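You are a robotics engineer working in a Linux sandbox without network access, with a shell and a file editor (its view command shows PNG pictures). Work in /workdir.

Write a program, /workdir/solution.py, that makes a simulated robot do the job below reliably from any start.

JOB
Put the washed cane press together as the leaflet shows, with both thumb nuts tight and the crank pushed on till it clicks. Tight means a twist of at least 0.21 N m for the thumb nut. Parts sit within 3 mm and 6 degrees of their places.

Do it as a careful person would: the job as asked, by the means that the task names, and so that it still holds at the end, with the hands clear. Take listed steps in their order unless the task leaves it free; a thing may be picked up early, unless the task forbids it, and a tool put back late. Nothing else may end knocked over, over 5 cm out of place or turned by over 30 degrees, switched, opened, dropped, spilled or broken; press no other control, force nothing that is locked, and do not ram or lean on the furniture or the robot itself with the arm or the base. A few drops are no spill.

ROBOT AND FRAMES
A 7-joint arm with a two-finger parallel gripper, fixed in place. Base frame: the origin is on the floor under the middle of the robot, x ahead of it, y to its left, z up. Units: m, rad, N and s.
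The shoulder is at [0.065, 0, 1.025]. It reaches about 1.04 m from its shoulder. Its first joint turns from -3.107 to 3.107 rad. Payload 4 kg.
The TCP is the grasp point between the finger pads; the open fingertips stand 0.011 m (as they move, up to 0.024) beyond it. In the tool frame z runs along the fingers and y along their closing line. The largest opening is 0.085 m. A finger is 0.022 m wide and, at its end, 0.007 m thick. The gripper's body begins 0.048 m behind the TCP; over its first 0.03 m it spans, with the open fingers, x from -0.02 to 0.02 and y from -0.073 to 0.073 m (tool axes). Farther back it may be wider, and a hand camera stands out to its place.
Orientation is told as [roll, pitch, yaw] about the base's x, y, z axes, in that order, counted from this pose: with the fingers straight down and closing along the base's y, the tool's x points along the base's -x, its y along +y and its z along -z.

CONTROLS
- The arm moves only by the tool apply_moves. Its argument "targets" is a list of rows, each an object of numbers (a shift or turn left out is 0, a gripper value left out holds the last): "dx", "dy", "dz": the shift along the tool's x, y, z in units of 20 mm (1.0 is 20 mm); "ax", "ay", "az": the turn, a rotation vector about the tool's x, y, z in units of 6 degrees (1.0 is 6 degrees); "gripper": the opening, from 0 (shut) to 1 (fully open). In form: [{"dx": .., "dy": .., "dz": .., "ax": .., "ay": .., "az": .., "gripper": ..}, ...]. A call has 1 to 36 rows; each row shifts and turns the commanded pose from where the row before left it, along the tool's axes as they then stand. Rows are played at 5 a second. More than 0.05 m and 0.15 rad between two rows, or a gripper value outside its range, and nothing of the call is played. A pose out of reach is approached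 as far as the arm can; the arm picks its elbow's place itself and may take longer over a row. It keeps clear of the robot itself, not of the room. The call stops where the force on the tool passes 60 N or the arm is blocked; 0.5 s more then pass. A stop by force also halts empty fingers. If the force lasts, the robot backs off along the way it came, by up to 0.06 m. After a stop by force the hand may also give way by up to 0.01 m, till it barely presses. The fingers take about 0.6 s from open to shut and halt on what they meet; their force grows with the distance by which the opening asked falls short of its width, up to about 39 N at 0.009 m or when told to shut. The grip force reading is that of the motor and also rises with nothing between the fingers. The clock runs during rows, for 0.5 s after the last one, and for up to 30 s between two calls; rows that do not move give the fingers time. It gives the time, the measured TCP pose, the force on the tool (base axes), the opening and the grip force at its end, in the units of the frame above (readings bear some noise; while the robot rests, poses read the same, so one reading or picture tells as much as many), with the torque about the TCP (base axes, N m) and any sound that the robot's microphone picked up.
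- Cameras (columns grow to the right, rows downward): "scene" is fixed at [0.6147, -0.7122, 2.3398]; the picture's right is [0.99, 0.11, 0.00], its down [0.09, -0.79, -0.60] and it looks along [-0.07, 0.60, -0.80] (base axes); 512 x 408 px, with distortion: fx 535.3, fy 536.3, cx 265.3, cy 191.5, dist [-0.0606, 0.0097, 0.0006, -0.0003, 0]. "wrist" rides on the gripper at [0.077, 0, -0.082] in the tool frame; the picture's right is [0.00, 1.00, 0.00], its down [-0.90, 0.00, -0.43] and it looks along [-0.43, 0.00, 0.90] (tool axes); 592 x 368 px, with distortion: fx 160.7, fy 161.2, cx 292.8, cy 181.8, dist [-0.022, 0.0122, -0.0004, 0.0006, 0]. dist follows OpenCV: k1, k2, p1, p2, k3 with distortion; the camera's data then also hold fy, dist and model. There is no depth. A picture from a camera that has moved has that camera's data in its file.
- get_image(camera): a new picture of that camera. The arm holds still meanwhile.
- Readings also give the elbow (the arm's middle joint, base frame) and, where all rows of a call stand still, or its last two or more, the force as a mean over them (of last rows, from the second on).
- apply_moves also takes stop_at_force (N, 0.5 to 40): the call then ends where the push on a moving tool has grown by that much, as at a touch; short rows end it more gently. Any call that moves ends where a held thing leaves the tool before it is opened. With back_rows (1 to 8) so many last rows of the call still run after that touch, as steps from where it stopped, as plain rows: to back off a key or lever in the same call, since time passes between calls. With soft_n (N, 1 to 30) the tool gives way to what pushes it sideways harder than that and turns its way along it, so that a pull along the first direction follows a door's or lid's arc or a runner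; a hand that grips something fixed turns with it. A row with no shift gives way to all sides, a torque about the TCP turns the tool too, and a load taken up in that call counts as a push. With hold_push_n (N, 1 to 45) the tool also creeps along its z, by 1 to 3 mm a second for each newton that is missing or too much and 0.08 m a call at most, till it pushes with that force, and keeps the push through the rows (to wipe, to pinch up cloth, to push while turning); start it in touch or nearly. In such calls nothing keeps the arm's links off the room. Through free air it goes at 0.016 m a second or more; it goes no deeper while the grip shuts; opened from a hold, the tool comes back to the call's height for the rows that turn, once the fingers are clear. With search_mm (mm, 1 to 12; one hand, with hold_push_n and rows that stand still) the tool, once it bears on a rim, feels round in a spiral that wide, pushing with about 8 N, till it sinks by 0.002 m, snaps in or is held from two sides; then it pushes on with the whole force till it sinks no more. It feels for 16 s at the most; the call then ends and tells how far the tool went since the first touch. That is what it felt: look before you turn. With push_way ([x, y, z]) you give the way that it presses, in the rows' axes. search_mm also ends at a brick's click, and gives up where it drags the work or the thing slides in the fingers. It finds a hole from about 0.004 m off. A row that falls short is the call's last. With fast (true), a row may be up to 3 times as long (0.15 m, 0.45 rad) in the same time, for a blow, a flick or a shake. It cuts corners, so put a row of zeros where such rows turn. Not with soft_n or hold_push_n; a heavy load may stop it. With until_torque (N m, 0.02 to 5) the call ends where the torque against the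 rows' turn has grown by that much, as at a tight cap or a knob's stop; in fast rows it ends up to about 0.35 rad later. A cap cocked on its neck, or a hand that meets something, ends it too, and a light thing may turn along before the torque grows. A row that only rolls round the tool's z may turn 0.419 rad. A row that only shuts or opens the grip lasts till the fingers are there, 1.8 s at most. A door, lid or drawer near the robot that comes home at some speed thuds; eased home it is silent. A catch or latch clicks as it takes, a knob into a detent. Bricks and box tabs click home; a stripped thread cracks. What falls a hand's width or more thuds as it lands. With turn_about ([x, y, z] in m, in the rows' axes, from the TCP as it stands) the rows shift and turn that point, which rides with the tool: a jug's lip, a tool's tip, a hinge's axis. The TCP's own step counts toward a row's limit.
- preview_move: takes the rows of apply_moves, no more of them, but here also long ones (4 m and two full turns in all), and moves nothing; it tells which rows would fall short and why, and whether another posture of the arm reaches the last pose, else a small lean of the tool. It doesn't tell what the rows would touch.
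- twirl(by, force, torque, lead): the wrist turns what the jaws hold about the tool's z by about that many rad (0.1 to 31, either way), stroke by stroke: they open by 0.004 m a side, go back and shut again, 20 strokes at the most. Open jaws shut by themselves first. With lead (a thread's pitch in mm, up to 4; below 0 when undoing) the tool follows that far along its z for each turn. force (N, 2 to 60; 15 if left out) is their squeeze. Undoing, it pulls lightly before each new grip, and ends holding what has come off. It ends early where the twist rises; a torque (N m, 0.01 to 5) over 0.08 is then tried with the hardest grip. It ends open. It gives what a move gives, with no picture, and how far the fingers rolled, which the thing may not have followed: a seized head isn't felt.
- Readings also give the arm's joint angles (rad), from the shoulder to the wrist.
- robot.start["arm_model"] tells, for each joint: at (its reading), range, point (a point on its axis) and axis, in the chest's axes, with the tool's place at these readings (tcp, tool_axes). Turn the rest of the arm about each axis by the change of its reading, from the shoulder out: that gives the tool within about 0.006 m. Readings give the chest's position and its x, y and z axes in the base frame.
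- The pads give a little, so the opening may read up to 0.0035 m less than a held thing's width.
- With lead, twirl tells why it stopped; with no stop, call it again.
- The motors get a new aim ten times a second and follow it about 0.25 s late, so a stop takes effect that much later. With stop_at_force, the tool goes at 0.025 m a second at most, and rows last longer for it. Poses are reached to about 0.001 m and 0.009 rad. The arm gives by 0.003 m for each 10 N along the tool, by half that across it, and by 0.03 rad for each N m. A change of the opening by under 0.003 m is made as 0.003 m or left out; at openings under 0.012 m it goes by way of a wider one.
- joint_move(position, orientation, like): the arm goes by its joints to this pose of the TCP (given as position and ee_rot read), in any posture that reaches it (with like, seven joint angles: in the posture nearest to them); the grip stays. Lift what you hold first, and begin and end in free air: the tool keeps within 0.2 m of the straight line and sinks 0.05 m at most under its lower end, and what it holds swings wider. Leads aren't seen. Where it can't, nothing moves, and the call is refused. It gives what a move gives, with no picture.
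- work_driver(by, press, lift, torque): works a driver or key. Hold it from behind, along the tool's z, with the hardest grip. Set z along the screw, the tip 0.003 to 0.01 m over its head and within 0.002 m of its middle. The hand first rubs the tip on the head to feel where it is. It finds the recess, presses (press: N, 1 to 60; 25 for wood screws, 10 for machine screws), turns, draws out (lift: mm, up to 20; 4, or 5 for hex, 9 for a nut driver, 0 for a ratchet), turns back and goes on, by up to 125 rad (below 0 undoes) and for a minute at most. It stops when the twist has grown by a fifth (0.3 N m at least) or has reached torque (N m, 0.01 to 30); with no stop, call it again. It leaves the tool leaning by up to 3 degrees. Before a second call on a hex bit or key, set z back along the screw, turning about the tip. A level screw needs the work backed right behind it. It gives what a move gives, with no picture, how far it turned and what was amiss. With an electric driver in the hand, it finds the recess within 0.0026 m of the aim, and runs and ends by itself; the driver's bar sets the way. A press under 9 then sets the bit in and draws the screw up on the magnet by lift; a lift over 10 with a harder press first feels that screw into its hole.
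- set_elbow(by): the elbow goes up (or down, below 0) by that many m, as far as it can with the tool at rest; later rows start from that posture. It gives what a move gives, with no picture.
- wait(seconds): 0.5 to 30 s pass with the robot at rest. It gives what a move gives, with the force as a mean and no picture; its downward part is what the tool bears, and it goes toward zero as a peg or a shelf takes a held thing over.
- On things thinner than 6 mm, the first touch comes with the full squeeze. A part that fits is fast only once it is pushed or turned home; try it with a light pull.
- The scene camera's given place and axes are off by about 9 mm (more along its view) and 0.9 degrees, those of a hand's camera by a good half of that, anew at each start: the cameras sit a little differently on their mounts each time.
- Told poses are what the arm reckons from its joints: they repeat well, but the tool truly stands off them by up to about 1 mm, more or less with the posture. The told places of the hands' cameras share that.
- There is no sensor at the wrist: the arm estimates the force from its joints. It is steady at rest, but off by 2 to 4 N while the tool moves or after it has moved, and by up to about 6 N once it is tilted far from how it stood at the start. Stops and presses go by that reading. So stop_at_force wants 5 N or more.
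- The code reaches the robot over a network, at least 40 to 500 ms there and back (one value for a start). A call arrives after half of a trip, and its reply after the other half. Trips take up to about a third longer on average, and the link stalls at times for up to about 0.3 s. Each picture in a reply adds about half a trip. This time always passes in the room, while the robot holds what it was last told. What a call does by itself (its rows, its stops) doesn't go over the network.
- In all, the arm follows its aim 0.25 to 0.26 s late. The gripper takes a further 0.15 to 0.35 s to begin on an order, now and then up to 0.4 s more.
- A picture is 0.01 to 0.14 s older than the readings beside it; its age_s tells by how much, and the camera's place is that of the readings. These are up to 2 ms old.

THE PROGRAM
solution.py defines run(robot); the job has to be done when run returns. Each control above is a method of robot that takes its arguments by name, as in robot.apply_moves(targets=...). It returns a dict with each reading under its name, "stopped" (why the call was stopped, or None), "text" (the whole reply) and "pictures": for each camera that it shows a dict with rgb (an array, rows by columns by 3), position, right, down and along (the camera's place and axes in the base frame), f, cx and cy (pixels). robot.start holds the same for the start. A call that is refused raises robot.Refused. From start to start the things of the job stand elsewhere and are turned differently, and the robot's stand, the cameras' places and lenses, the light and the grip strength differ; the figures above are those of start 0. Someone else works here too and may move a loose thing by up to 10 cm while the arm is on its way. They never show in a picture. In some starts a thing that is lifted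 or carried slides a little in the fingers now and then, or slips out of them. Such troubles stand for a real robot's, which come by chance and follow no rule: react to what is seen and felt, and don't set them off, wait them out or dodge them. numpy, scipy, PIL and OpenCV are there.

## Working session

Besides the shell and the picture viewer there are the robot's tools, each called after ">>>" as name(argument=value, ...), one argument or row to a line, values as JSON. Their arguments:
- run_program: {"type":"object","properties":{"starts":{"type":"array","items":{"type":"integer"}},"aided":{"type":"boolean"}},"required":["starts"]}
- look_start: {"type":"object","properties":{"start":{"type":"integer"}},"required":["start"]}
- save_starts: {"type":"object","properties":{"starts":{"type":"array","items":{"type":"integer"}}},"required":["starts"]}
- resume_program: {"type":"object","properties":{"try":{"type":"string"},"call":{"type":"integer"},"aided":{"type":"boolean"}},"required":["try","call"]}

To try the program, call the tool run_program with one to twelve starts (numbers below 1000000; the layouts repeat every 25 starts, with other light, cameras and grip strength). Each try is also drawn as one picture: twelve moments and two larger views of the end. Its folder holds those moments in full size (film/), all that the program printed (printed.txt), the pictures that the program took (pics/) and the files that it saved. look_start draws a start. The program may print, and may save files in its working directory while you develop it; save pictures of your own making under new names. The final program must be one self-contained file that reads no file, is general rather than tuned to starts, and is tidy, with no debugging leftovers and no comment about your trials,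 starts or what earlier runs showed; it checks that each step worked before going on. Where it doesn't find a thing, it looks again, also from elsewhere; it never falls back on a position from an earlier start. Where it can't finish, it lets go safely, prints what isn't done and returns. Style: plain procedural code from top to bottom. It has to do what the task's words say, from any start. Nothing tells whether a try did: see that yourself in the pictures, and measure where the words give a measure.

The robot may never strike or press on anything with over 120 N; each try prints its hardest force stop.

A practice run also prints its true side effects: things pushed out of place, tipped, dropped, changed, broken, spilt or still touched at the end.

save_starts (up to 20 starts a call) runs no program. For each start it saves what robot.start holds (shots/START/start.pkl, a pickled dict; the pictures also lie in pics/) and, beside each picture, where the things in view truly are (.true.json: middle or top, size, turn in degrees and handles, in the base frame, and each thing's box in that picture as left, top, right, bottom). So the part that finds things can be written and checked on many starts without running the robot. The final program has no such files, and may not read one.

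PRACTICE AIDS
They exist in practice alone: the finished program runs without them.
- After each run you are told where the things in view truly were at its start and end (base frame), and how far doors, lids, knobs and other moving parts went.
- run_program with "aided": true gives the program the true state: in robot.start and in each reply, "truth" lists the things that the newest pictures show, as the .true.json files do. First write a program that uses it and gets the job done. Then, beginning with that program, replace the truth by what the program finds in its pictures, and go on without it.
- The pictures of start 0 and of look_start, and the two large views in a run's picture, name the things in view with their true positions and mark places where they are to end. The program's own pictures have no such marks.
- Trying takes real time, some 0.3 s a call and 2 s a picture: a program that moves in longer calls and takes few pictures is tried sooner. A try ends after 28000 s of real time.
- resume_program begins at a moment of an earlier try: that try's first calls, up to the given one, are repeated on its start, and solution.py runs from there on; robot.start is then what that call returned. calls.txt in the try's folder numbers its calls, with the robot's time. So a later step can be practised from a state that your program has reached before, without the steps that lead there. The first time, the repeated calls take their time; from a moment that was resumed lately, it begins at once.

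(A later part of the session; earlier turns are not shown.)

```bash
cd /workdir; cat src/g_work.py src/h_job.py
```

```text
# ---------------------------------------------------------------- getting to know the table

CAMERA_MOUNT = pose([0.0769, 0, -0.0815], [-0.3488, -0.349, 1.5428])
LOOSE_KINDS = ("yoke", "strainer", "crank", "pan", "pressure roller", "drive roller", "block", "block", "nut", "nut",
               "cradle", "yoke rest")


def all_of(kind):
    return [thing for thing in W.things if thing.kind == kind]


def loose_things():
    return [thing for thing in W.things if not thing.fixed and thing is not W.held]


def lookout(angle, reach=0.6, height=0.3):
    return within_reach(upright([*(SHOULDER + reach * heading(angle))[:2], W.table + height], angle))


def frame_in(view):
    """The frame's pose from one picture, and how well its outline is supported there."""
    green = sum(cv2.blur(sample(colour_map(view, "green"), pixels(view, np.dstack(
        [GRID, np.full(GRID.shape[:2], W.table + h)]))), (31, 31)) for h in (0.01, 0.06, 0.11, 0.16))
    green *= (norm(GRID - SHOULDER[:2], axis=2) < 0.8) & (GRID[..., 0] > 0.1)
    spot = GRID[np.unravel_index(green.argmax(), green.shape)]
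    starts = [pose([*spot, W.table], a * Z) for a in np.radians(np.arange(0, 360, 8))]
    T = best_fit([view], MODELS["frame"], starts, shift_grid(0.1, 0.004), [0.01, 0.01, 0.01, 0, 0, 0.05])
    return T, edge_support([view], MODELS["frame"], T)[0]


def calibrate(views):
    """Finds how the hand camera sits on its mount, and the frame's pose, from pictures that differ by a roll."""
    pads, frame = pad_model(), MODELS["frame"]
    hand = SimpleNamespace(**vars(views[0]))
    hand.contrast, hand.camera, hand.hand = np.max([view.balanced for view in views], 0) * 150 @ OPPONENT.T, W.mount, []
    hand.__dict__.pop("field", None)
    starts = [pose(z * Z) for z in np.arange(-0.011, 0.012, 0.002)]
    mount = inv(best_fit([hand], pads, starts, shift_grid(0.011, 0.001), [0.003] * 3 + [0] * 3)) @ W.mount
    for view in views:
        view.camera = view.tool @ mount
    starts = [nudged(W.frame, [0, 0, z, 0, 0, a], W.frame[:3, 3]) for z in (-0.01, 0, 0.01) for a in (-0.04, 0, 0.04)]
    first = best_fit(views, frame, starts, shift_grid(0.02, 0.002), [0.01] * 3 + [0, 0, 0.05])

    def sights_at(x):
        camera, T = mount @ pose(x[:3], x[3:6]), nudged(first, x[6:], first[:3, 3])
        return [(view, view.tool @ camera, frame, T, ()) for view in views] + [(hand, camera, pads, np.eye(4), ())]

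    x = fit_edges(sights_at, [0.004] * 3 + [0.015] * 3 + [0.01] * 3 + [0.001, 0.001, 0.03], (4, 3, 3, 2, 2, 1.5, 1.5, 1.5))
    W.mount, W.frame = mount @ pose(x[:3], x[3:6]), nudged(first, x[6:], first[:3, 3])
    W.table, W.things[0].pose = W.frame[2, 3], W.frame
    for view in views:
        view.camera = view.tool @ W.mount
    return min(edge_support(views, frame, W.frame)[0], edge_support([hand], pads, np.eye(4))[0])


def find_frame(hint):
    """Finds the frame with the hand camera, trying the hinted direction first; returns the pictures taken over it."""
    for angle in (bearing(hint[:3, 3]), 0.5, -0.2, 1.1, -0.8):
        travel(lookout(angle, 0.5, 0.33))
        W.frame, support = frame_in(look())
        if support < 0.25:
            continue
        above = within_reach(upright(carry(W.frame, [0, -0.02, 0.3]), bearing(W.frame[:3, 3])))
        views = []
        for roll in (-1.35, -2.7, 0, 1.35, 2.7):
            swing_to(above @ spin(roll * Z))
            views.append(look())
        if calibrate(views) > 0.45:
            tint = np.median([table_grey(view.rgb) for view in views], 0)
            W.tint = tint / tint.mean()
            return views
        W.mount, W.table, W.things[0].pose = CAMERA_MOUNT, USUAL_TABLE, None
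    raise Setback("the press frame isn't to be seen")


def find_leaflet(scene, hint, views):
    """The leaflet's stand, which the hand has to keep clear of; hint is the frame as the scene picture has it."""
    model = MODELS["leaflet"]
    starts = [hint @ pose(0.3 * Y, a * Z) for a in np.radians(np.arange(-36, 37, 3))]
    T = best_fit([scene], model, starts, shift_grid(0.48, 0.008), [0.01, 0.01, 0.002, 0, 0, 0.05], keep=4)
    T = W.frame @ inv(hint) @ T
    views = best_views(views, "leaflet", T, [], 4)
    starts = [T @ spin(a * Z) for a in (-0.04, -0.02, 0, 0.02, 0.04)]
    T = best_fit(views, model, starts, shift_grid(0.04, 0.003), [0.01, 0.01, 0, 0, 0, 0.05])
    return T if edge_support(views, model, T)[0] > 0.35 else None


def sweep(offsets, reach=0.6):
    views = []
    for offset in offsets:
        travel(lookout(bearing(W.frame[:3, 3]) + offset, reach))
        views.append(look())
    return views


def survey():
    scene = make_view(W.robot.start["pictures"]["scene"])
    hint, _ = frame_in(scene)
    views = find_frame(hint)
    all_of("leaflet")[0].pose = find_leaflet(scene, hint, views)
    views += sweep((-0.7, -0.35, 0.3, 0.6, 0.95))
    search(views, loose_things())
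    W.known_table = np.vstack([carry(T, model.corners)[:, :2] for model, T in solid_things(*all_of("leaflet"))])


def look_for(things, near=None):
    """Looks for things that aren't where they were: first round the place where they were, then all over."""
    if near is not None:
        views = []
        for side in (-1.2, 1.2):
            travel(lookout(bearing(near), max(norm(near[:2] - SHOULDER[:2]), 0.36), 0.27) @ spin(side * Z))
            views.append(look())
        search(views, things, near)
    for reach in (0.6, 0.42):
        missing = [thing for thing in things if thing.pose is None]
        if missing:
            search(sweep((-1.1, -0.7, -0.35, 0, 0.35, 0.7, 1.1), reach), missing)


def has_moved(view, thing):
    """Whether a picture that shows the thing's place plainly has no such thing there."""
    blockers = solid_things(thing)
    if in_sight(view, carry(thing.pose, MODELS[thing.kind].points[::5]), blockers).mean() < 0.6:
        return False
    T = fit_near([view], thing.kind, thing.pose, blockers, 0.004, 0)
    return likeness([view], thing.kind, T, blockers) < 0.25


# ---------------------------------------------------------------- handling

def see_held(view):
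    """Measures how far the held part has slid or swung between the pads; returns its outline's support."""
    model, T = MODELS[W.held.kind], view.tool @ W.in_hand
    closing = view.tool[:3, 1]
    across = np.cross(closing, -Z) / norm(np.cross(closing, -Z))
    axes = np.column_stack([across, closing, np.cross(across, closing)])
    pads = carry(view.tool, (tip_of(W.opening) - 0.01) * Z)
    starts = [nudged(T, np.r_[0, 0, 0, a * closing], pads) for a in (0, -0.06, 0.06, -0.13, 0.13)]
    T = best_fit([view], model, starts, np.outer(np.arange(-0.004, 0.012, 0.001), axes[:, 2]),
                 [0.0003, 0.0005, 0.002, 0.005, 0.02, 0.01], axes=axes, about=pads)
    W.in_hand = inv(view.tool) @ T
    return edge_support([view], model, T)[0]


def see_frame(view):
    """The frame's pose as this picture has it, which cancels the arm's small errors at this posture."""
    blockers = solid_things(W.things[0]) + ([(MODELS[W.held.kind], view.tool @ W.in_hand)] if W.held else [])
    return refine([view], MODELS["frame"], W.frame, [0.001, 0.001, 0.0005, 0, 0, 0.002], blockers, (2, 1.5, 1.5))


def close_in(thing, grip):
    """Brings the open hand just over the thing and measures it; tells whether all round it is as planned."""
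    planned, views = thing.pose, []
    travel(backed_off(thing.pose @ grip.pose, 0.1))
    set_fingers(grip.opening)
    for distance in (0.04, 0.035):
        views.append(look())
        spot, blockers = middle_of(thing), solid_things(thing)
        thing.pose = fit_near(views, thing.kind, thing.pose, blockers, 0.008, 0.05)
        gone = [thing] if likeness(views[-1:], thing.kind, thing.pose, blockers) < 0.3 else []
        gone += [other for other in loose_things() if other is not thing and other.pose is not None and len(views) == 1
                 and norm((middle_of(other) - spot)[:2]) < 0.16 + MODELS[other.kind].radius and has_moved(views[-1], other)]
        if gone:
            look_for(gone, np.mean([middle_of(other) for other in gone], 0))
            return False
        distance_off, angle_off = apart(planned, thing.pose)
        if distance_off > 0.006 or angle_off > 0.15:
            return False
        settle(backed_off(thing.pose @ grip.pose, distance))
    return True


def take(thing, seats):
    """Picks the thing up; returns the place that this grip can bring it to."""
    for _ in range(5):
        if thing.pose is None:
            look_for([thing], thing.dropped_at)
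        if thing.pose is None:
            raise Setback(f"the {thing.kind} isn't to be seen")
        plan = plan_move(thing, seats) or plan_move(thing, seats + parking_places(thing))
        if plan is None:
            raise Setback(f"there is no grip on the {thing.kind} as it lies")
        grip, goal = plan
        if close_in(thing, grip):
            break
    else:
        raise Setback(f"the {thing.kind} isn't seen clearly")
    if not play(line(W.tool, thing.pose @ grip.pose, 0.005), stop_at_force=10):
        raise Setback(f"the fingers met something over the {thing.kind}")
    set_fingers(0)
    if abs(W.opening - grip.width) > min(0.003, 0.5 * grip.width):
        raise Setback(f"the fingers did not close on the {thing.kind} as meant")
    W.held, W.grip, W.in_hand = thing, grip, inv(W.tool) @ thing.pose
    W.in_hand[1, 3] -= carry(W.in_hand, grip.point)[1]
    go(within_reach(pose(0.04 * Z) @ W.tool), 0.01)
    see_held(look())
    return goal


def aim(goal, distance):
    """Holds the part this far short of its place, by fresh pictures; returns the place as these have it."""
    for _ in range(2):
        view = look()
        see_held(view)
        target = see_frame(view) @ inv(W.frame) @ goal.pose if goal.seat else goal.pose
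        settle(pose(distance * goal.out) @ target @ inv(W.in_hand))
    return target


def short_of(target, out):
    """How far the held part still is from the target, along the way out."""
    middle = MODELS[W.held.kind].middle
    return (carry(W.tool @ W.in_hand, middle) - carry(target, middle)) @ out


def advance(target, out):
    """Moves the held part straight in till it touches something."""
    left = short_of(target, out)
    if left < 0.006 or play(line(W.tool, pose((0.005 - left) * out) @ W.tool, 0.004), stop_at_force=9):
        play(line(W.tool, pose((-0.008 - short_of(target, out)) * out) @ W.tool, 0.001), stop_at_force=6)


def misfit(kind, T, target):
    """How far the part's middle is from its place, and by what angle it is turned from it."""
    middle = MODELS[kind].middle
    return norm(carry(T, middle) - carry(target, middle)), apart(T, target)[1]


def put(goal):
    """Sets the held part into its place, feeling for the way in where it catches; returns the place as seen."""
    travel(within_reach(pose((goal.entry + 0.015) * goal.out) @ goal.pose @ inv(W.in_hand)))
    height = goal.entry + 0.005
    for _ in range(4):
        target = aim(goal, height)
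        advance(target, goal.out)
        if goal.seat and short_of(target, goal.out) > 0.002:
            press(-goal.out, 8, search_mm=4)
            advance(target, goal.out)
        see_held(look())
        distance, angle = misfit(W.held.kind, W.tool @ W.in_hand, target)
        if short_of(target, goal.out) < 0.002 and distance < 0.004 and angle < 0.09 or not goal.seat:
            return target
        go(pose((height - short_of(target, goal.out)) * goal.out) @ W.tool, 0.005)
    raise Setback(f"the {W.held.kind} doesn't go into its place")


def let_go():
    W.held.pose, W.held = W.tool @ W.in_hand, None
    set_fingers(W.grip.opening)


def is_seated(thing, target):
    """Whether a picture from just above shows the part in its place; also notes where it is."""
    view, model, blockers = look(), MODELS[thing.kind], solid_things(thing)
    thing.pose = refine([view], model, thing.pose, [0.001] * 3 + [0.015] * 3, blockers)
    distance, angle = misfit(thing.kind, thing.pose, target)
    return edge_support([view], model, thing.pose, blockers)[0] > 0.25 and distance < 0.003 and angle < 0.09


# ---------------------------------------------------------------- the leaflet's steps

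DRIVE_AXIS, YOKE_TOP, NUT_START, SHAFT_END, HUB_HOME = 115, 206, 213, 95, 76.5
NUT_TORQUE, NUT_PITCH = 0.32, 1.25


def seats_at(x, y, z, turns, entry, out=Z):
    """The seats at a place in the frame (mm) for these turns of the part."""
    return [place(W.frame @ pose(np.array([x, y, z]) * MM, turn), entry * MM, W.frame[:3, :3] @ out, True) for turn in turns]


def seats_of(kind, number):
    either_way = (LEVEL, PI * Z)
    rolls = (0, 0.2, -0.2, 0.35, -0.35)
    if kind == "pan":
        return seats_at(0, -28.6, 12, [LEVEL], 190)
    if kind == "strainer":
        pan = carry(inv(W.frame) @ all_of("pan")[0].pose, [0, -0.0562, 0]) / MM
        return seats_at(pan[0], pan[1], 16, either_way, 30)
    if kind == "drive roller":
        return seats_at(0, 0, DRIVE_AXIS, [roll * X for roll in rolls], 92)
    if kind == "block":
        return seats_at(55 * (1 - 2 * number), 0, 123, either_way, 76)
    if kind == "pressure roller":
        return seats_at(0, 0, 168, [(spin(end) @ spin(roll * X))[:3, :3] for end in either_way for roll in rolls], 39)
    if kind == "yoke":
        return seats_at(0, 0, 198.5, either_way, 26)
    if kind == "nut":
        return seats_at(*STUDS[number], NUT_START, [k * PI / 6 * Z for k in range(12)], STUD_TOP - NUT_START)
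    roll = see_shaft()
    return seats_at(HUB_HOME, 0, DRIVE_AXIS, [(roll + k * PI / 3) * X for k in (-1, 0, 1)], SHAFT_END - HUB_HOME + 3, X)


def see_shaft():
    """How the hexagon on the drive roller's end is turned, from a corner that points to the back."""
    model, views = make_model([hexagon([(76, 7.6), (91, 7.6), (95, 4.95)], 0)], 1), []
    for x, z, lean in ((0.125, 0.125, 0.3), (0.115, 0.115, 0.55)):
        T = W.frame @ pose([x, 0, z], lean * Y) @ upright([0, 0, 0], 0)
        if views:
            go(T)
        else:
            travel(T)
            set_fingers(FULL_OPEN)
        views.append(look())
    rolls = np.radians(np.arange(-30, 30, 2))
    fits = [refine(views, model, W.frame @ pose(DRIVE_AXIS * MM * Z, roll * X), [0.001, 0.0007, 0.0005, 0, 0, 0],
                   reaches=(2, 1.5, 1.5), axes=W.frame[:3, :3]) for roll in rolls]
    support = np.array([edge_support(views, model, T)[0] for T in fits])
    return np.angle(np.exp(6j * rolls) @ (support - support.min()) ** 4) / 6


def tighten(nut):
    """Runs a nut that sits on its stud down to the yoke and tightens it, with the hand upright over it."""
    centre = nut.pose[:3, 3]
    facing = np.arctan2(W.tool[1, 0], W.tool[0, 0])
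    over = upright(centre + (tip_of(0.032) + 0.002) * Z, facing)
    if apart(W.tool, over)[1] > 0.02:
        go(backed_off(W.tool, 0.025), 0.01)
        settle(pose(0.025 * Z) @ over)
    play(line(W.tool, over, 0.003), stop_at_force=10)
    rolled = 0
    for _ in range(6):
        reply = note(W.robot.twirl(by=31, force=15, torque=NUT_TORQUE, lead=NUT_PITCH))
        rolled += reply["fingers rolled"]
        if reply["stopped"]:
            break
    go(backed_off(W.tool, 0.035), 0.01)
    nut.pose = pose((YOKE_TOP * MM + W.table - centre[2]) * Z) @ nut.pose
    return "torque asked" in str(reply["stopped"])


def push_on(goal):
    """Slides the crank's hub onto the shaft and pushes till it clicks; returns its place as seen."""
    travel(within_reach(pose((goal.entry + 0.015) * goal.out) @ goal.pose @ inv(W.in_hand)))
    W.clicked = False
    for _ in range(3):
        target = aim(goal, goal.entry)
        press(-goal.out, 8, search_mm=4)
        if short_of(target, goal.out) < 0.011:
            for force in (14, 20, 26):
                if not W.clicked:
                    press(-goal.out, force, 5)
            press(-goal.out, 1, 5)
            return target
        go(pose((goal.entry - short_of(target, goal.out)) * goal.out) @ W.tool, 0.005)
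    raise Setback("the crank doesn't go onto the shaft")


def see_crank(crank, target):
    """Where the crank has swung to on its shaft; tells how far its hub stands off the target."""
    view, model, out = look(), MODELS["crank"], target[:3, 0]
    blockers = solid_things(crank)
    starts = [W.frame @ pose((inv(W.frame) @ target)[:3, 3], a * X) for a in np.radians(np.arange(-180, 180, 3))]
    crank.pose = best_fit([view], model, starts, np.outer(np.arange(-0.002, 0.012, 0.001), out),
                          [0.003, 0.0005, 0.0005, 0.05, 0.005, 0.005], blockers, axes=W.frame[:3, :3], about=target[:3, 3])
    return (crank.pose[:3, 3] - target[:3, 3]) @ out if edge_support([view], model, crank.pose, blockers)[0] > 0.25 else np.inf


def fit_part(thing, number):
    """Brings one part into its place; tells whether it sits there."""
    seats = seats_of(thing.kind, number)
    for _ in range(4):
        goal = take(thing, seats)
        if goal.seat:
            break
        put(goal)
        let_go()
        go(backed_off(W.tool, 0.035), 0.01)
    else:
        return False
    if thing.kind == "crank":
        target = push_on(goal)
        let_go()
        go(W.tool @ pose(-0.04 * Z), 0.01)
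        return see_crank(thing, target) < 0.002 and W.clicked
    target = put(goal)
    let_go()
    if thing.kind == "nut":
        return tighten(thing) and is_seated(thing, pose((YOKE_TOP - NUT_START) * MM * Z) @ target)
    go(backed_off(W.tool, 0.035), 0.01)
    return is_seated(thing, target)


def set_down():
    """Puts the held part on a free stretch of the table, as it lies in the fingers."""
    grip = SimpleNamespace(**{**vars(W.grip), "pose": inv(W.in_hand)})
    for spot in sorted(parking_places(W.held), key=lambda spot: strain(spot.pose @ grip.pose))[:12]:
        if strain(spot.pose @ grip.pose) < np.inf and way_gap(spot, grip, W.held.kind, solid_things()) > 0:
            put(spot)
            let_go()
            return


def recover():
    """After a setback: leaves the hand empty, open and above everything."""
    for _ in range(3):
        try:
            if W.held:
                set_down()
            elif W.grip and W.opening < W.grip.opening - 0.003:
                set_fingers(W.grip.opening)
            move(way_up(backed_off(W.tool, 0.02), W.table + 0.3))
            return
        except (Setback, W.robot.Refused) as trouble:
            print("Setback:", trouble)


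def do_step(kind, number):
    """One step of the leaflet, tried afresh after a setback; tells whether it is done."""
    thing = min((thing for thing in all_of(kind) if not thing.fixed), key=lambda thing: thing.pose is None)
    for _ in range(6):
        try:
            if fit_part(thing, number):
                thing.fixed = True
                return True
            print(f"Setback: the {kind} doesn't sit in its place")
        except (Setback, W.robot.Refused) as trouble:
            print("Setback:", trouble)
            recover()
    return False


USUAL_TABLE = 0.74
STEPS = (("pan", 0), ("strainer", 0), ("drive roller", 0), ("block", 0), ("block", 1), ("pressure roller", 0),
         ("yoke", 0), ("nut", 0), ("nut", 1), ("crank", 0))


def run(robot):
    W.robot, W.mount, W.tint, W.table = robot, CAMERA_MOUNT, None, USUAL_TABLE
    W.held, W.grip, W.clicked = None, None, False
    W.things = [SimpleNamespace(kind=kind, pose=None, fixed=kind not in LOOSE_KINDS, dropped_at=None)
                for kind in ("frame", "leaflet") + LOOSE_KINDS]
    note(robot.start)
    left = list(STEPS)
    try:
        survey()
        while left and do_step(*left[0]):
            left.pop(0)
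    except (Setback, robot.Refused) as trouble:
        print("Setback:", trouble)
    recover()
    print("Not done: " + ", ".join(kind for kind, _ in left) if left else "The press is put together.")
```

```bash
cd /workdir; cat dbg.py build.py show.py dev.py ex11.py; ls runs runs/018_start0; cat runs/018_start0/log.txt | tail -60
```

```text
import pickle,copy,base64
np.set_printoptions(suppress=True)
LOG=[];OUT=[]
NAME={'yoke':'top yoke','strainer':'pulp strainer','crank':'press crank','pan':'juice pan','block':'bearing block','nut':'thumb nut','cradle':'roller cradle'}
def say(*a): OUT.append(' '.join(map(str,a)))
_print=print
def print(*a): say('!!',*a);_print(*a)
class Spy:
    def __init__(s,r): s.r=r;s.start=r.start;s.Refused=r.Refused;s.n=0;s.truth=None;s.loud=False
    def __getattr__(s,name):
        def call(**k):
            s.n+=1;r=getattr(s.r,name)(**k)
            if name=='get_image':
                s.pic=r['pictures'][k['camera']];s.truth=r.get('truth')
            if r['stopped'] or name in('twirl',) or 'heard' in r or 'hold_push_n' in k or s.loud:
                say('  #%d'%s.n,name,{a:b for a,b in k.items() if a not in('targets','like','push_way','position','orientation')},(r['stopped'] or '')[:70],r['force'],{a:b for a,b in r.items() if a not in s.start and a not in('truth','mean force') and not a.startswith(('joints allow','stopped in'))})
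            return r
        return call
def wrap(name):
    def deco(f):
        old=globals()[name];globals()[name]=lambda *a,**k:f(old,*a,**k)
    return deco
@wrap('look')
def _(old):
    v=old();v.k=len(LOG)
    LOG.append(dict(n=W.robot.n,pic=W.robot.pic,tool=W.tool,opening=W.opening,truth=W.robot.truth,fits=[],mount=W.mount,tint=W.tint,frame=getattr(W,'frame',None),
        things=[(t.kind,t.pose) for t in W.things if t is not W.held],held=(W.held.kind,W.in_hand) if W.held else None))
    return v
def f6(T): return str((T[:3,3]*1e3).round(1).tolist())+str(np.degrees(turn_of(T)).round(1).tolist())
def err(kind,T):
    ts=[t for t in W.robot.truth or [] if t['name']==NAME.get(kind,kind)]
    if not ts or T is None: return '-'
    c=carry(T,MODELS[kind].middle);t=min(ts,key=lambda t:norm(t['centre']-c))
    return 'err%s tilt %s'%(((c-t['centre'])@W.frame[:3,:3]*1e3).round(1).tolist(),t['tilt'])
@wrap('see_held')
def _(old,view):
    before=W.in_hand;r=old(view);LOG[view.k]['fits'].append((W.held.kind,view.tool@W.in_hand));m=MODELS[W.held.kind].middle
    say('  held[%d] #%d %.2f moved'%(view.k,W.robot.n,r),((carry(W.in_hand,m)-carry(before,m))*1e3).round(1).tolist(),np.degrees(turn_of(W.in_hand@inv(before))).round(1).tolist(),'open %.1f'%(W.opening*1e3),err(W.held.kind,view.tool@W.in_hand));return r
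@wrap('see_frame')
def _(old,view):
    r=old(view);LOG[view.k]['fits'].append(('frame',r))
    if apart(r,W.frame)[0]>.0015: say('  frame[%d]'%view.k,f6(inv(W.frame)@r))
    return r
@wrap('plan_move')
def _(old,thing,goals):
    r=old(thing,goals)
    say('  plan',thing.kind,None if r is None else ((r[0].point*1e3).round().tolist(),r[0].closing.round(1).tolist(),'lean %.0f/%.0f'%(np.degrees(lean_of(thing.pose@r[0].pose)),np.degrees(lean_of(r[1].pose@r[0].pose))),r[1].seat,f6(inv(W.frame)@r[1].pose)));return r
@wrap('see_shaft')
def _(old):
    r=old();say('  shaft roll %.1f'%np.degrees(r));return r
@wrap('search')
def _(old,views,things,near=None):
    old(views,things,near);say('  search',[getattr(v,'k',None) for v in views],near is not None,[(t.kind,round(t.score,2)) for t in things])
@wrap('close_in')
def _(old,thing,grip):
    k=len(LOG);r=old(thing,grip);say('  close_in[%d..%d]'%(k,len(LOG)-1),r,err(thing.kind,thing.pose));return r
@wrap('has_moved')
def _(old,view,thing):
    r=old(view,thing)
    if r: say('  moved[%d]'%view.k,thing.kind,err(thing.kind,thing.pose))
    return r
@wrap('put')
def _(old,goal):
    r=old(goal);say('  put',f6(inv(r)@W.tool@W.in_hand));return r
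@wrap('is_seated')
def _(old,thing,target):
    r=old(thing,target);LOG[-1]['fits'].append((thing.kind,thing.pose));v=make_view(W.robot.pic,W.tool,W.opening)
    say('  seated[%d]'%(len(LOG)-1),r,'%.2f'%edge_support([v],MODELS[thing.kind],thing.pose,solid_things(thing))[0],f6(inv(target)@thing.pose),err(thing.kind,thing.pose));return r
@wrap('see_crank')
def _(old,thing,target):
    r=old(thing,target);LOG[-1]['fits'].append((thing.kind,thing.pose));say('  crank[%d] %.1f'%(len(LOG)-1,r*1e3),f6(inv(W.frame)@thing.pose),err(thing.kind,thing.pose));return r
@wrap('do_step')
def _(old,kind,number):
    state(kind);return old(kind,number)
def state(tag):
    d={k:v for k,v in vars(W).items() if k not in('robot','reply')}
    pickle.dump(d,open(f'state_{W.robot.n}.pkl','wb'));say('==',tag,W.robot.n,'t',W.reply['t'])
def tell(name):
    for t in W.robot.truth or []:
        if name in t['name']: say('  TRUTH',t['name'],(carry(inv(W.frame),t['centre'])*1e3).round(1),round(t['yaw']-np.degrees(turn_of(W.frame)[2])),t['tilt'],t['foot_top_z'])
def restore(robot,n):
    vars(W).update(pickle.loads(base64.b64decode(STATE)));W.robot=Spy(robot);W.robot.n=n;note(robot.start)
def dump(): pickle.dump(LOG,open('log.pkl','wb'));open('log.txt','w').write('\n'.join(OUT)+'\n')
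@wrap('run')
def _(old,robot):
    try: old(Spy(robot))
    finally: dump()
import sys,glob,base64
# build.py [extra files]: solution.py = src/*.py + extras (a .pkl is embedded as STATE)
out=''.join(open(f).read() for f in sorted(glob.glob('/workdir/src/*.py')))
for f in sys.argv[1:]: out+='\n\n'+('STATE=%r'%base64.b64encode(open(f,'rb').read()) if f.endswith('.pkl') else open(f).read())
open('/workdir/solution.py','w').write(out)
from dev import *
def vw(l):
    W.mount=l['mount'];W.tint=l['tint'];return make_view(l['pic'],l['tool'],l['opening'])
if __name__=='__main__':
    L=pickle.load(open(glob.glob(f'runs/{sys.argv[1]}*/log.pkl')[0],'rb'));ims=[];lab=[];size=int(sys.argv[2]);cols=int(sys.argv[3])
    for a in sys.argv[4:]:
        k,half,*kind=a.split(':');l=L[int(k)];v=vw(l)
        items=[(MODELS[n],T) for n,T in l['fits']]
        if kind and kind[0]=='raw': items=[];kind=[]
        if kind and kind[0]=='all': items+=[(MODELS[n],T) for n,T in l['things'] if T is not None];kind=[]
        if kind:
            n=L[min(int(k)+1,len(L)-1)];c=[(MODELS[m],T) for m,T in n['things'] if m.startswith(kind[0]) and T is not None];items=[min(c,key=lambda i:norm(i[1][:3,3]-l['tool'][:3,3]))]
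        P=carry(items[0][1],items[0][0].middle) if items and (kind or l['held']) else carry(v.tool,[0,0,.02])
        if int(half)>=250: P=carry(v.camera,[0,0,1])
        ims.append(draw(v,items,P,int(half),size,items));lab.append(k)
    grid(ims,'v/g1.png',cols,lab)
import pickle,json,glob,sys,time
import numpy as np, cv2
def load(*parts):
    g={}
    for f in sorted(glob.glob('/workdir/src/*.py')):
        exec(compile(open(f).read(),f,'exec'),g)
    return g
_g=load();globals().update({k:v for k,v in _g.items() if not k.startswith('__')})
def grid(ims,out,cols,labels=None):
    h=max(i.shape[0] for i in ims);w=max(i.shape[1] for i in ims)
    rows=(len(ims)+cols-1)//cols
    M=np.zeros((rows*h,cols*w,3),np.uint8)
    for k,i in enumerate(ims):
        i=np.ascontiguousarray(np.clip(i,0,255).astype(np.uint8)[...,::-1])
        if labels: cv2.putText(i,str(labels[k]),(3,16),0,0.5,(255,0,255),2)
        M[k//cols*h:k//cols*h+i.shape[0],k%cols*w:k%cols*w+i.shape[1]]=i
    cv2.imwrite(out,M)
def draw(v,items,P,half,size,blockers=()):
    u=pixels(v,np.array([P],float))[0];s=size/(2*half)
    A=np.array([[s,0,size/2-s*u[0]],[0,s,size/2-s*u[1]]])
    im=np.clip(cv2.warpAffine(v.rgb,A,(size,size),flags=cv2.INTER_CUBIC),0,255).astype(np.uint8)
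    for m,T in items:
        p,uv,n,w=outline(v,m,T,blockers)
        for q in uv*s+A[:,2]: cv2.circle(im,(int(q[0]*16),int(q[1]*16)),10,(255,0,255),-1,cv2.LINE_AA,4)
    return im
def truth(s): return json.load(open(f'/workdir/shots/{s%25}/pics/000_scene.true.json'))['things']
NOM=pose([.07688,0,-.0815],[-.3488,-.349,1.5428])
def run(robot):
  try:
    restore(robot,375)
    h=all_of('crank')[0];seats=seats_of('crank',0)
    for _ in range(3):
        goal=take(h,seats);tell('crank');state('taken')
        if goal.seat: break
        put(goal);let_go();go(backed_off(W.tool,.035),.01)
    travel(within_reach(pose((goal.entry + 0.015) * goal.out) @ goal.pose @ inv(W.in_hand)))
    target=aim(goal,goal.entry);look();tell('crank');state('aimed')
    def where(): print('  at',f6(inv(W.frame)@W.tool@W.in_hand),(W.reply['force']@W.frame[:3,:3]).round(1))
    where();press(-goal.out,8,search_mm=4);where();look();tell('crank');tell('drive');state('searched')
    for force in (15,25,35,45):
        if not W.clicked: press(-goal.out,force,6);where()
    look();tell('crank');tell('drive');state('pushed')
    press(-goal.out,1,6);where()
    let_go();look();tell('crank');go(W.tool@pose(-.04*Z),.01);look();tell('crank');robot.wait(seconds=3);look();tell('crank')
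  finally: dump()
runs:
002_start1
004_start0
005_start2
006_start18
007_start18
007_start23
008_start0
009_start0
009_start1
009_start10
009_start15
009_start17
009_start19
009_start2
009_start24
009_start3
009_start4
009_start5
009_start6
010_start1
011_start1
012_start1
013_start1
014_start1
015_start1
016_start1
017_start0
017_start2
017_start3
017_start4
018_start0

runs/018_start0:
calls.txt
film
film.png
log.pkl
log.txt
pics
printed.txt
solution.py
state_111.pkl
state_149.pkl
state_186.pkl
state_33.pkl
state_71.pkl
  seated[24] True 0.76 [-0.7, 0.5, -0.3][0.1, 0.7, -0.1] err[-0.5, 0.5, -0.4] tilt 0
== drive roller 111 t 194.0
  plan drive roller ([0.0, 0.0, 0.0], [0.0, 1.0, 0.0], 'lean 0/0', True, '[0.0, 0.0, 115.0][-0.0, -0.0, 0.0]')
  close_in[25..26] True err[0.7, -0.5, 0.3] tilt 90
  held[27] #128 0.66 moved [0.2, -0.0, -0.1] [-0.0, 0.2, -0.1] open 47.5 err[0.3, -0.1, 0.7] tilt 90
  held[28] #133 0.62 moved [0.1, 0.0, 1.0] [-0.0, -1.5, 0.0] open 47.5 err[-0.3, -0.1, -0.9] tilt 90
  held[29] #138 0.63 moved [0.2, -0.0, -0.1] [-0.0, 0.2, 0.0] open 47.5 err[0.4, -0.5, -0.3] tilt 89
  #143 apply_moves {'stop_at_force': 6} stopped in row 10: the force on the tool changed by as much as was ask [-0.3, 0.3, -3.2] {}
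  held[30] #145 0.45 moved [-0.0, 0.0, -0.2] [-0.0, -0.1, -0.0] open 47.5 err[0.2, -0.4, 0.2] tilt 89
  put [-0.9, 0.4, 0.8][-0.4, 0.1, -0.1]
  seated[31] True 0.65 [-0.6, -0.3, 0.5][-0.2, -0.3, -0.2] err[0.5, 0.3, 0.9] tilt 90
== block 149 t 241.0
  plan block ([0.0, 0.0, 27.0], [1.0, 0.0, 0.0], 'lean 48/48', True, '[55.0, 0.0, 123.0][-0.0, -0.0, 180.0]')
  close_in[32..33] True err[-0.5, 0.2, 0.5] tilt 0
  held[34] #167 0.71 moved [-0.3, 0.0, 0.8] [0.0, 0.5, -0.0] open 22.8 err[0.4, -0.1, -0.6] tilt 0
  held[35] #172 0.66 moved [-0.0, 0.0, 0.2] [0.0, 0.3, -0.0] open 22.8 err[-0.0, -0.4, -1.1] tilt 0
  held[36] #177 0.67 moved [-0.1, -0.0, -0.0] [0.0, -0.2, -0.0] open 22.8 err[0.4, 0.1, -0.9] tilt 0
  #180 apply_moves {'stop_at_force': 6} stopped in row 12: the force on the tool changed by as much as was ask [0.7, -0.7, 0.1] {}
  held[37] #182 0.47 moved [0.4, 0.1, -0.5] [0.0, -0.1, -0.0] open 22.8 err[0.3, 0.3, 0.2] tilt 0
  put [0.2, -0.5, -0.1][-0.0, -0.2, 0.1]
  seated[38] True 0.56 [0.4, -0.1, -0.0][-0.1, -0.2, 0.1] err[0.1, -0.1, 0.2] tilt 0
== block 186 t 295.5
  plan block ([0.0, 0.0, 27.0], [1.0, 0.0, 0.0], 'lean 6/6', True, '[-55.0, 0.0, 123.0][-0.0, -0.0, 180.0]')
  close_in[39..40] True err[0.5, -0.3, 0.6] tilt 0
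  held[41] #203 0.73 moved [-0.0, 0.0, 0.1] [0.0, -0.0, 0.0] open 22.8 err[0.0, -0.3, -0.2] tilt 0
  held[42] #208 0.69 moved [0.0, -0.0, -0.1] [0.0, 0.2, 0.0] open 22.8 err[0.2, 0.2, -0.1] tilt 1
  held[43] #212 0.68 moved [0.0, 0.0, 0.1] [0.0, 0.1, 0.0] open 22.8 err[0.2, 0.1, -0.2] tilt 0
  #217 apply_moves {'stop_at_force': 6} stopped in row 12: the force on the tool changed by as much as was ask [0.4, 0.3, 0.3] {}
  held[44] #219 0.12 moved [1.2, 0.0, -4.5] [-0.0, 7.5, 0.0] open 22.8 err[1.0, 1.5, 4.6] tilt 0
  held[45] #222 0.66 moved [-0.7, -0.0, 3.9] [0.0, -7.5, -0.0] open 22.8 err[0.4, -0.1, 0.9] tilt 0
  held[46] #227 0.66 moved [-0.0, -0.0, -0.0] [0.0, 0.1, 0.0] open 22.8 err[0.1, -0.2, 0.9] tilt 0
  #232 apply_moves {'stop_at_force': 6} stopped in row 11: the force on the tool changed by as much as was ask [1.7, 1.2, 0.4] {}
  held[47] #234 0.15 moved [1.1, 0.0, -4.4] [-0.0, 7.4, 0.1] open 22.8 err[0.4, 2.1, 5.1] tilt 0
  held[48] #237 0.64 moved [-0.7, -0.0, 3.8] [0.0, -7.5, 0.0] open 22.8 err[0.3, 0.5, 1.2] tilt 0
  held[49] #241 0.65 moved [-0.1, -0.0, -0.0] [0.0, -0.1, -0.0] open 22.8 err[0.0, 0.4, 1.5] tilt 0
  #244 apply_moves {'stop_at_force': 6} stopped in row 9: the force on the tool changed by as much as was aske [-1.1, 1.0, 2.5] {}
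  held[50] #246 0.15 moved [-0.5, -0.3, -5.0] [-0.0, 0.1, 0.0] open 22.8 err[0.1, 0.9, 6.5] tilt 0
  held[51] #249 0.66 moved [0.5, 0.2, 5.2] [0.0, 0.1, 0.0] open 22.8 err[0.4, 0.4, 1.1] tilt 0
  held[52] #254 0.65 moved [-0.1, 0.0, -0.1] [0.0, -0.1, -0.0] open 22.8 err[0.5, 0.2, 0.6] tilt 1
  #259 apply_moves {'stop_at_force': 6} stopped in row 10: the force on the tool changed by as much as was ask [0.8, -0.1, 2.4] {}
  held[53] #261 0.16 moved [1.0, 0.0, -4.4] [-0.0, 7.4, 0.1] open 22.8 err[0.2, 1.4, 5.6] tilt 0
!! Setback: the block doesn't go into its place
  held[54] #267 0.64 moved [-0.3, 0.0, 3.5] [0.0, -7.7, -0.0] open 22.8 err[0.0, 1.2, 1.2] tilt 8
  held[55] #272 0.63 moved [-0.1, -0.0, 0.5] [0.0, -0.2, -0.0] open 22.8 err[-0.3, 1.5, 1.4] tilt 0
  #277 apply_moves {'stop_at_force': 6} stopped in row 9: the force on the tool changed by as much as was aske [-0.4, -2.3, 2.1] {}
  held[56] #279 0.65 moved [-0.2, -0.0, 0.3] [-0.0, -0.2, 0.0] open 22.8 err[-0.1, 1.3, 0.7] tilt 0
  put [0.1, 0.2, 1.2][0.5, 0.2, 0.2]
  plan block ([0.0, 0.0, 27.0], [1.0, 0.0, 0.0], 'lean 5/6', True, '[-55.0, 0.0, 123.0][-0.0, -0.0, 180.0]')
  search [59, 60] True [('block', 0.3)]
  search [61, 62, 63, 64, 65, 66, 67] False [('block', 0.3)]
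!! Setback: it found no way there; nothing moved
  search [74, 75, 76, 77, 78, 79, 80] False [('block', 0.3)]
!! Setback: it found no way there; nothing moved
  search [87, 88, 89, 90, 91, 92, 93] False [('block', 0.3)]
!! Setback: it found no way there; nothing moved
  search [100, 101, 102, 103, 104, 105, 106] False [('block', 0.3)]
!! Setback: it found no way there; nothing moved
  search [113, 114, 115, 116, 117, 118, 119] False [('block', 0.3)]
!! Setback: it found no way there; nothing moved
!! Not done: block, pressure roller, yoke, nut, nut, crank
```

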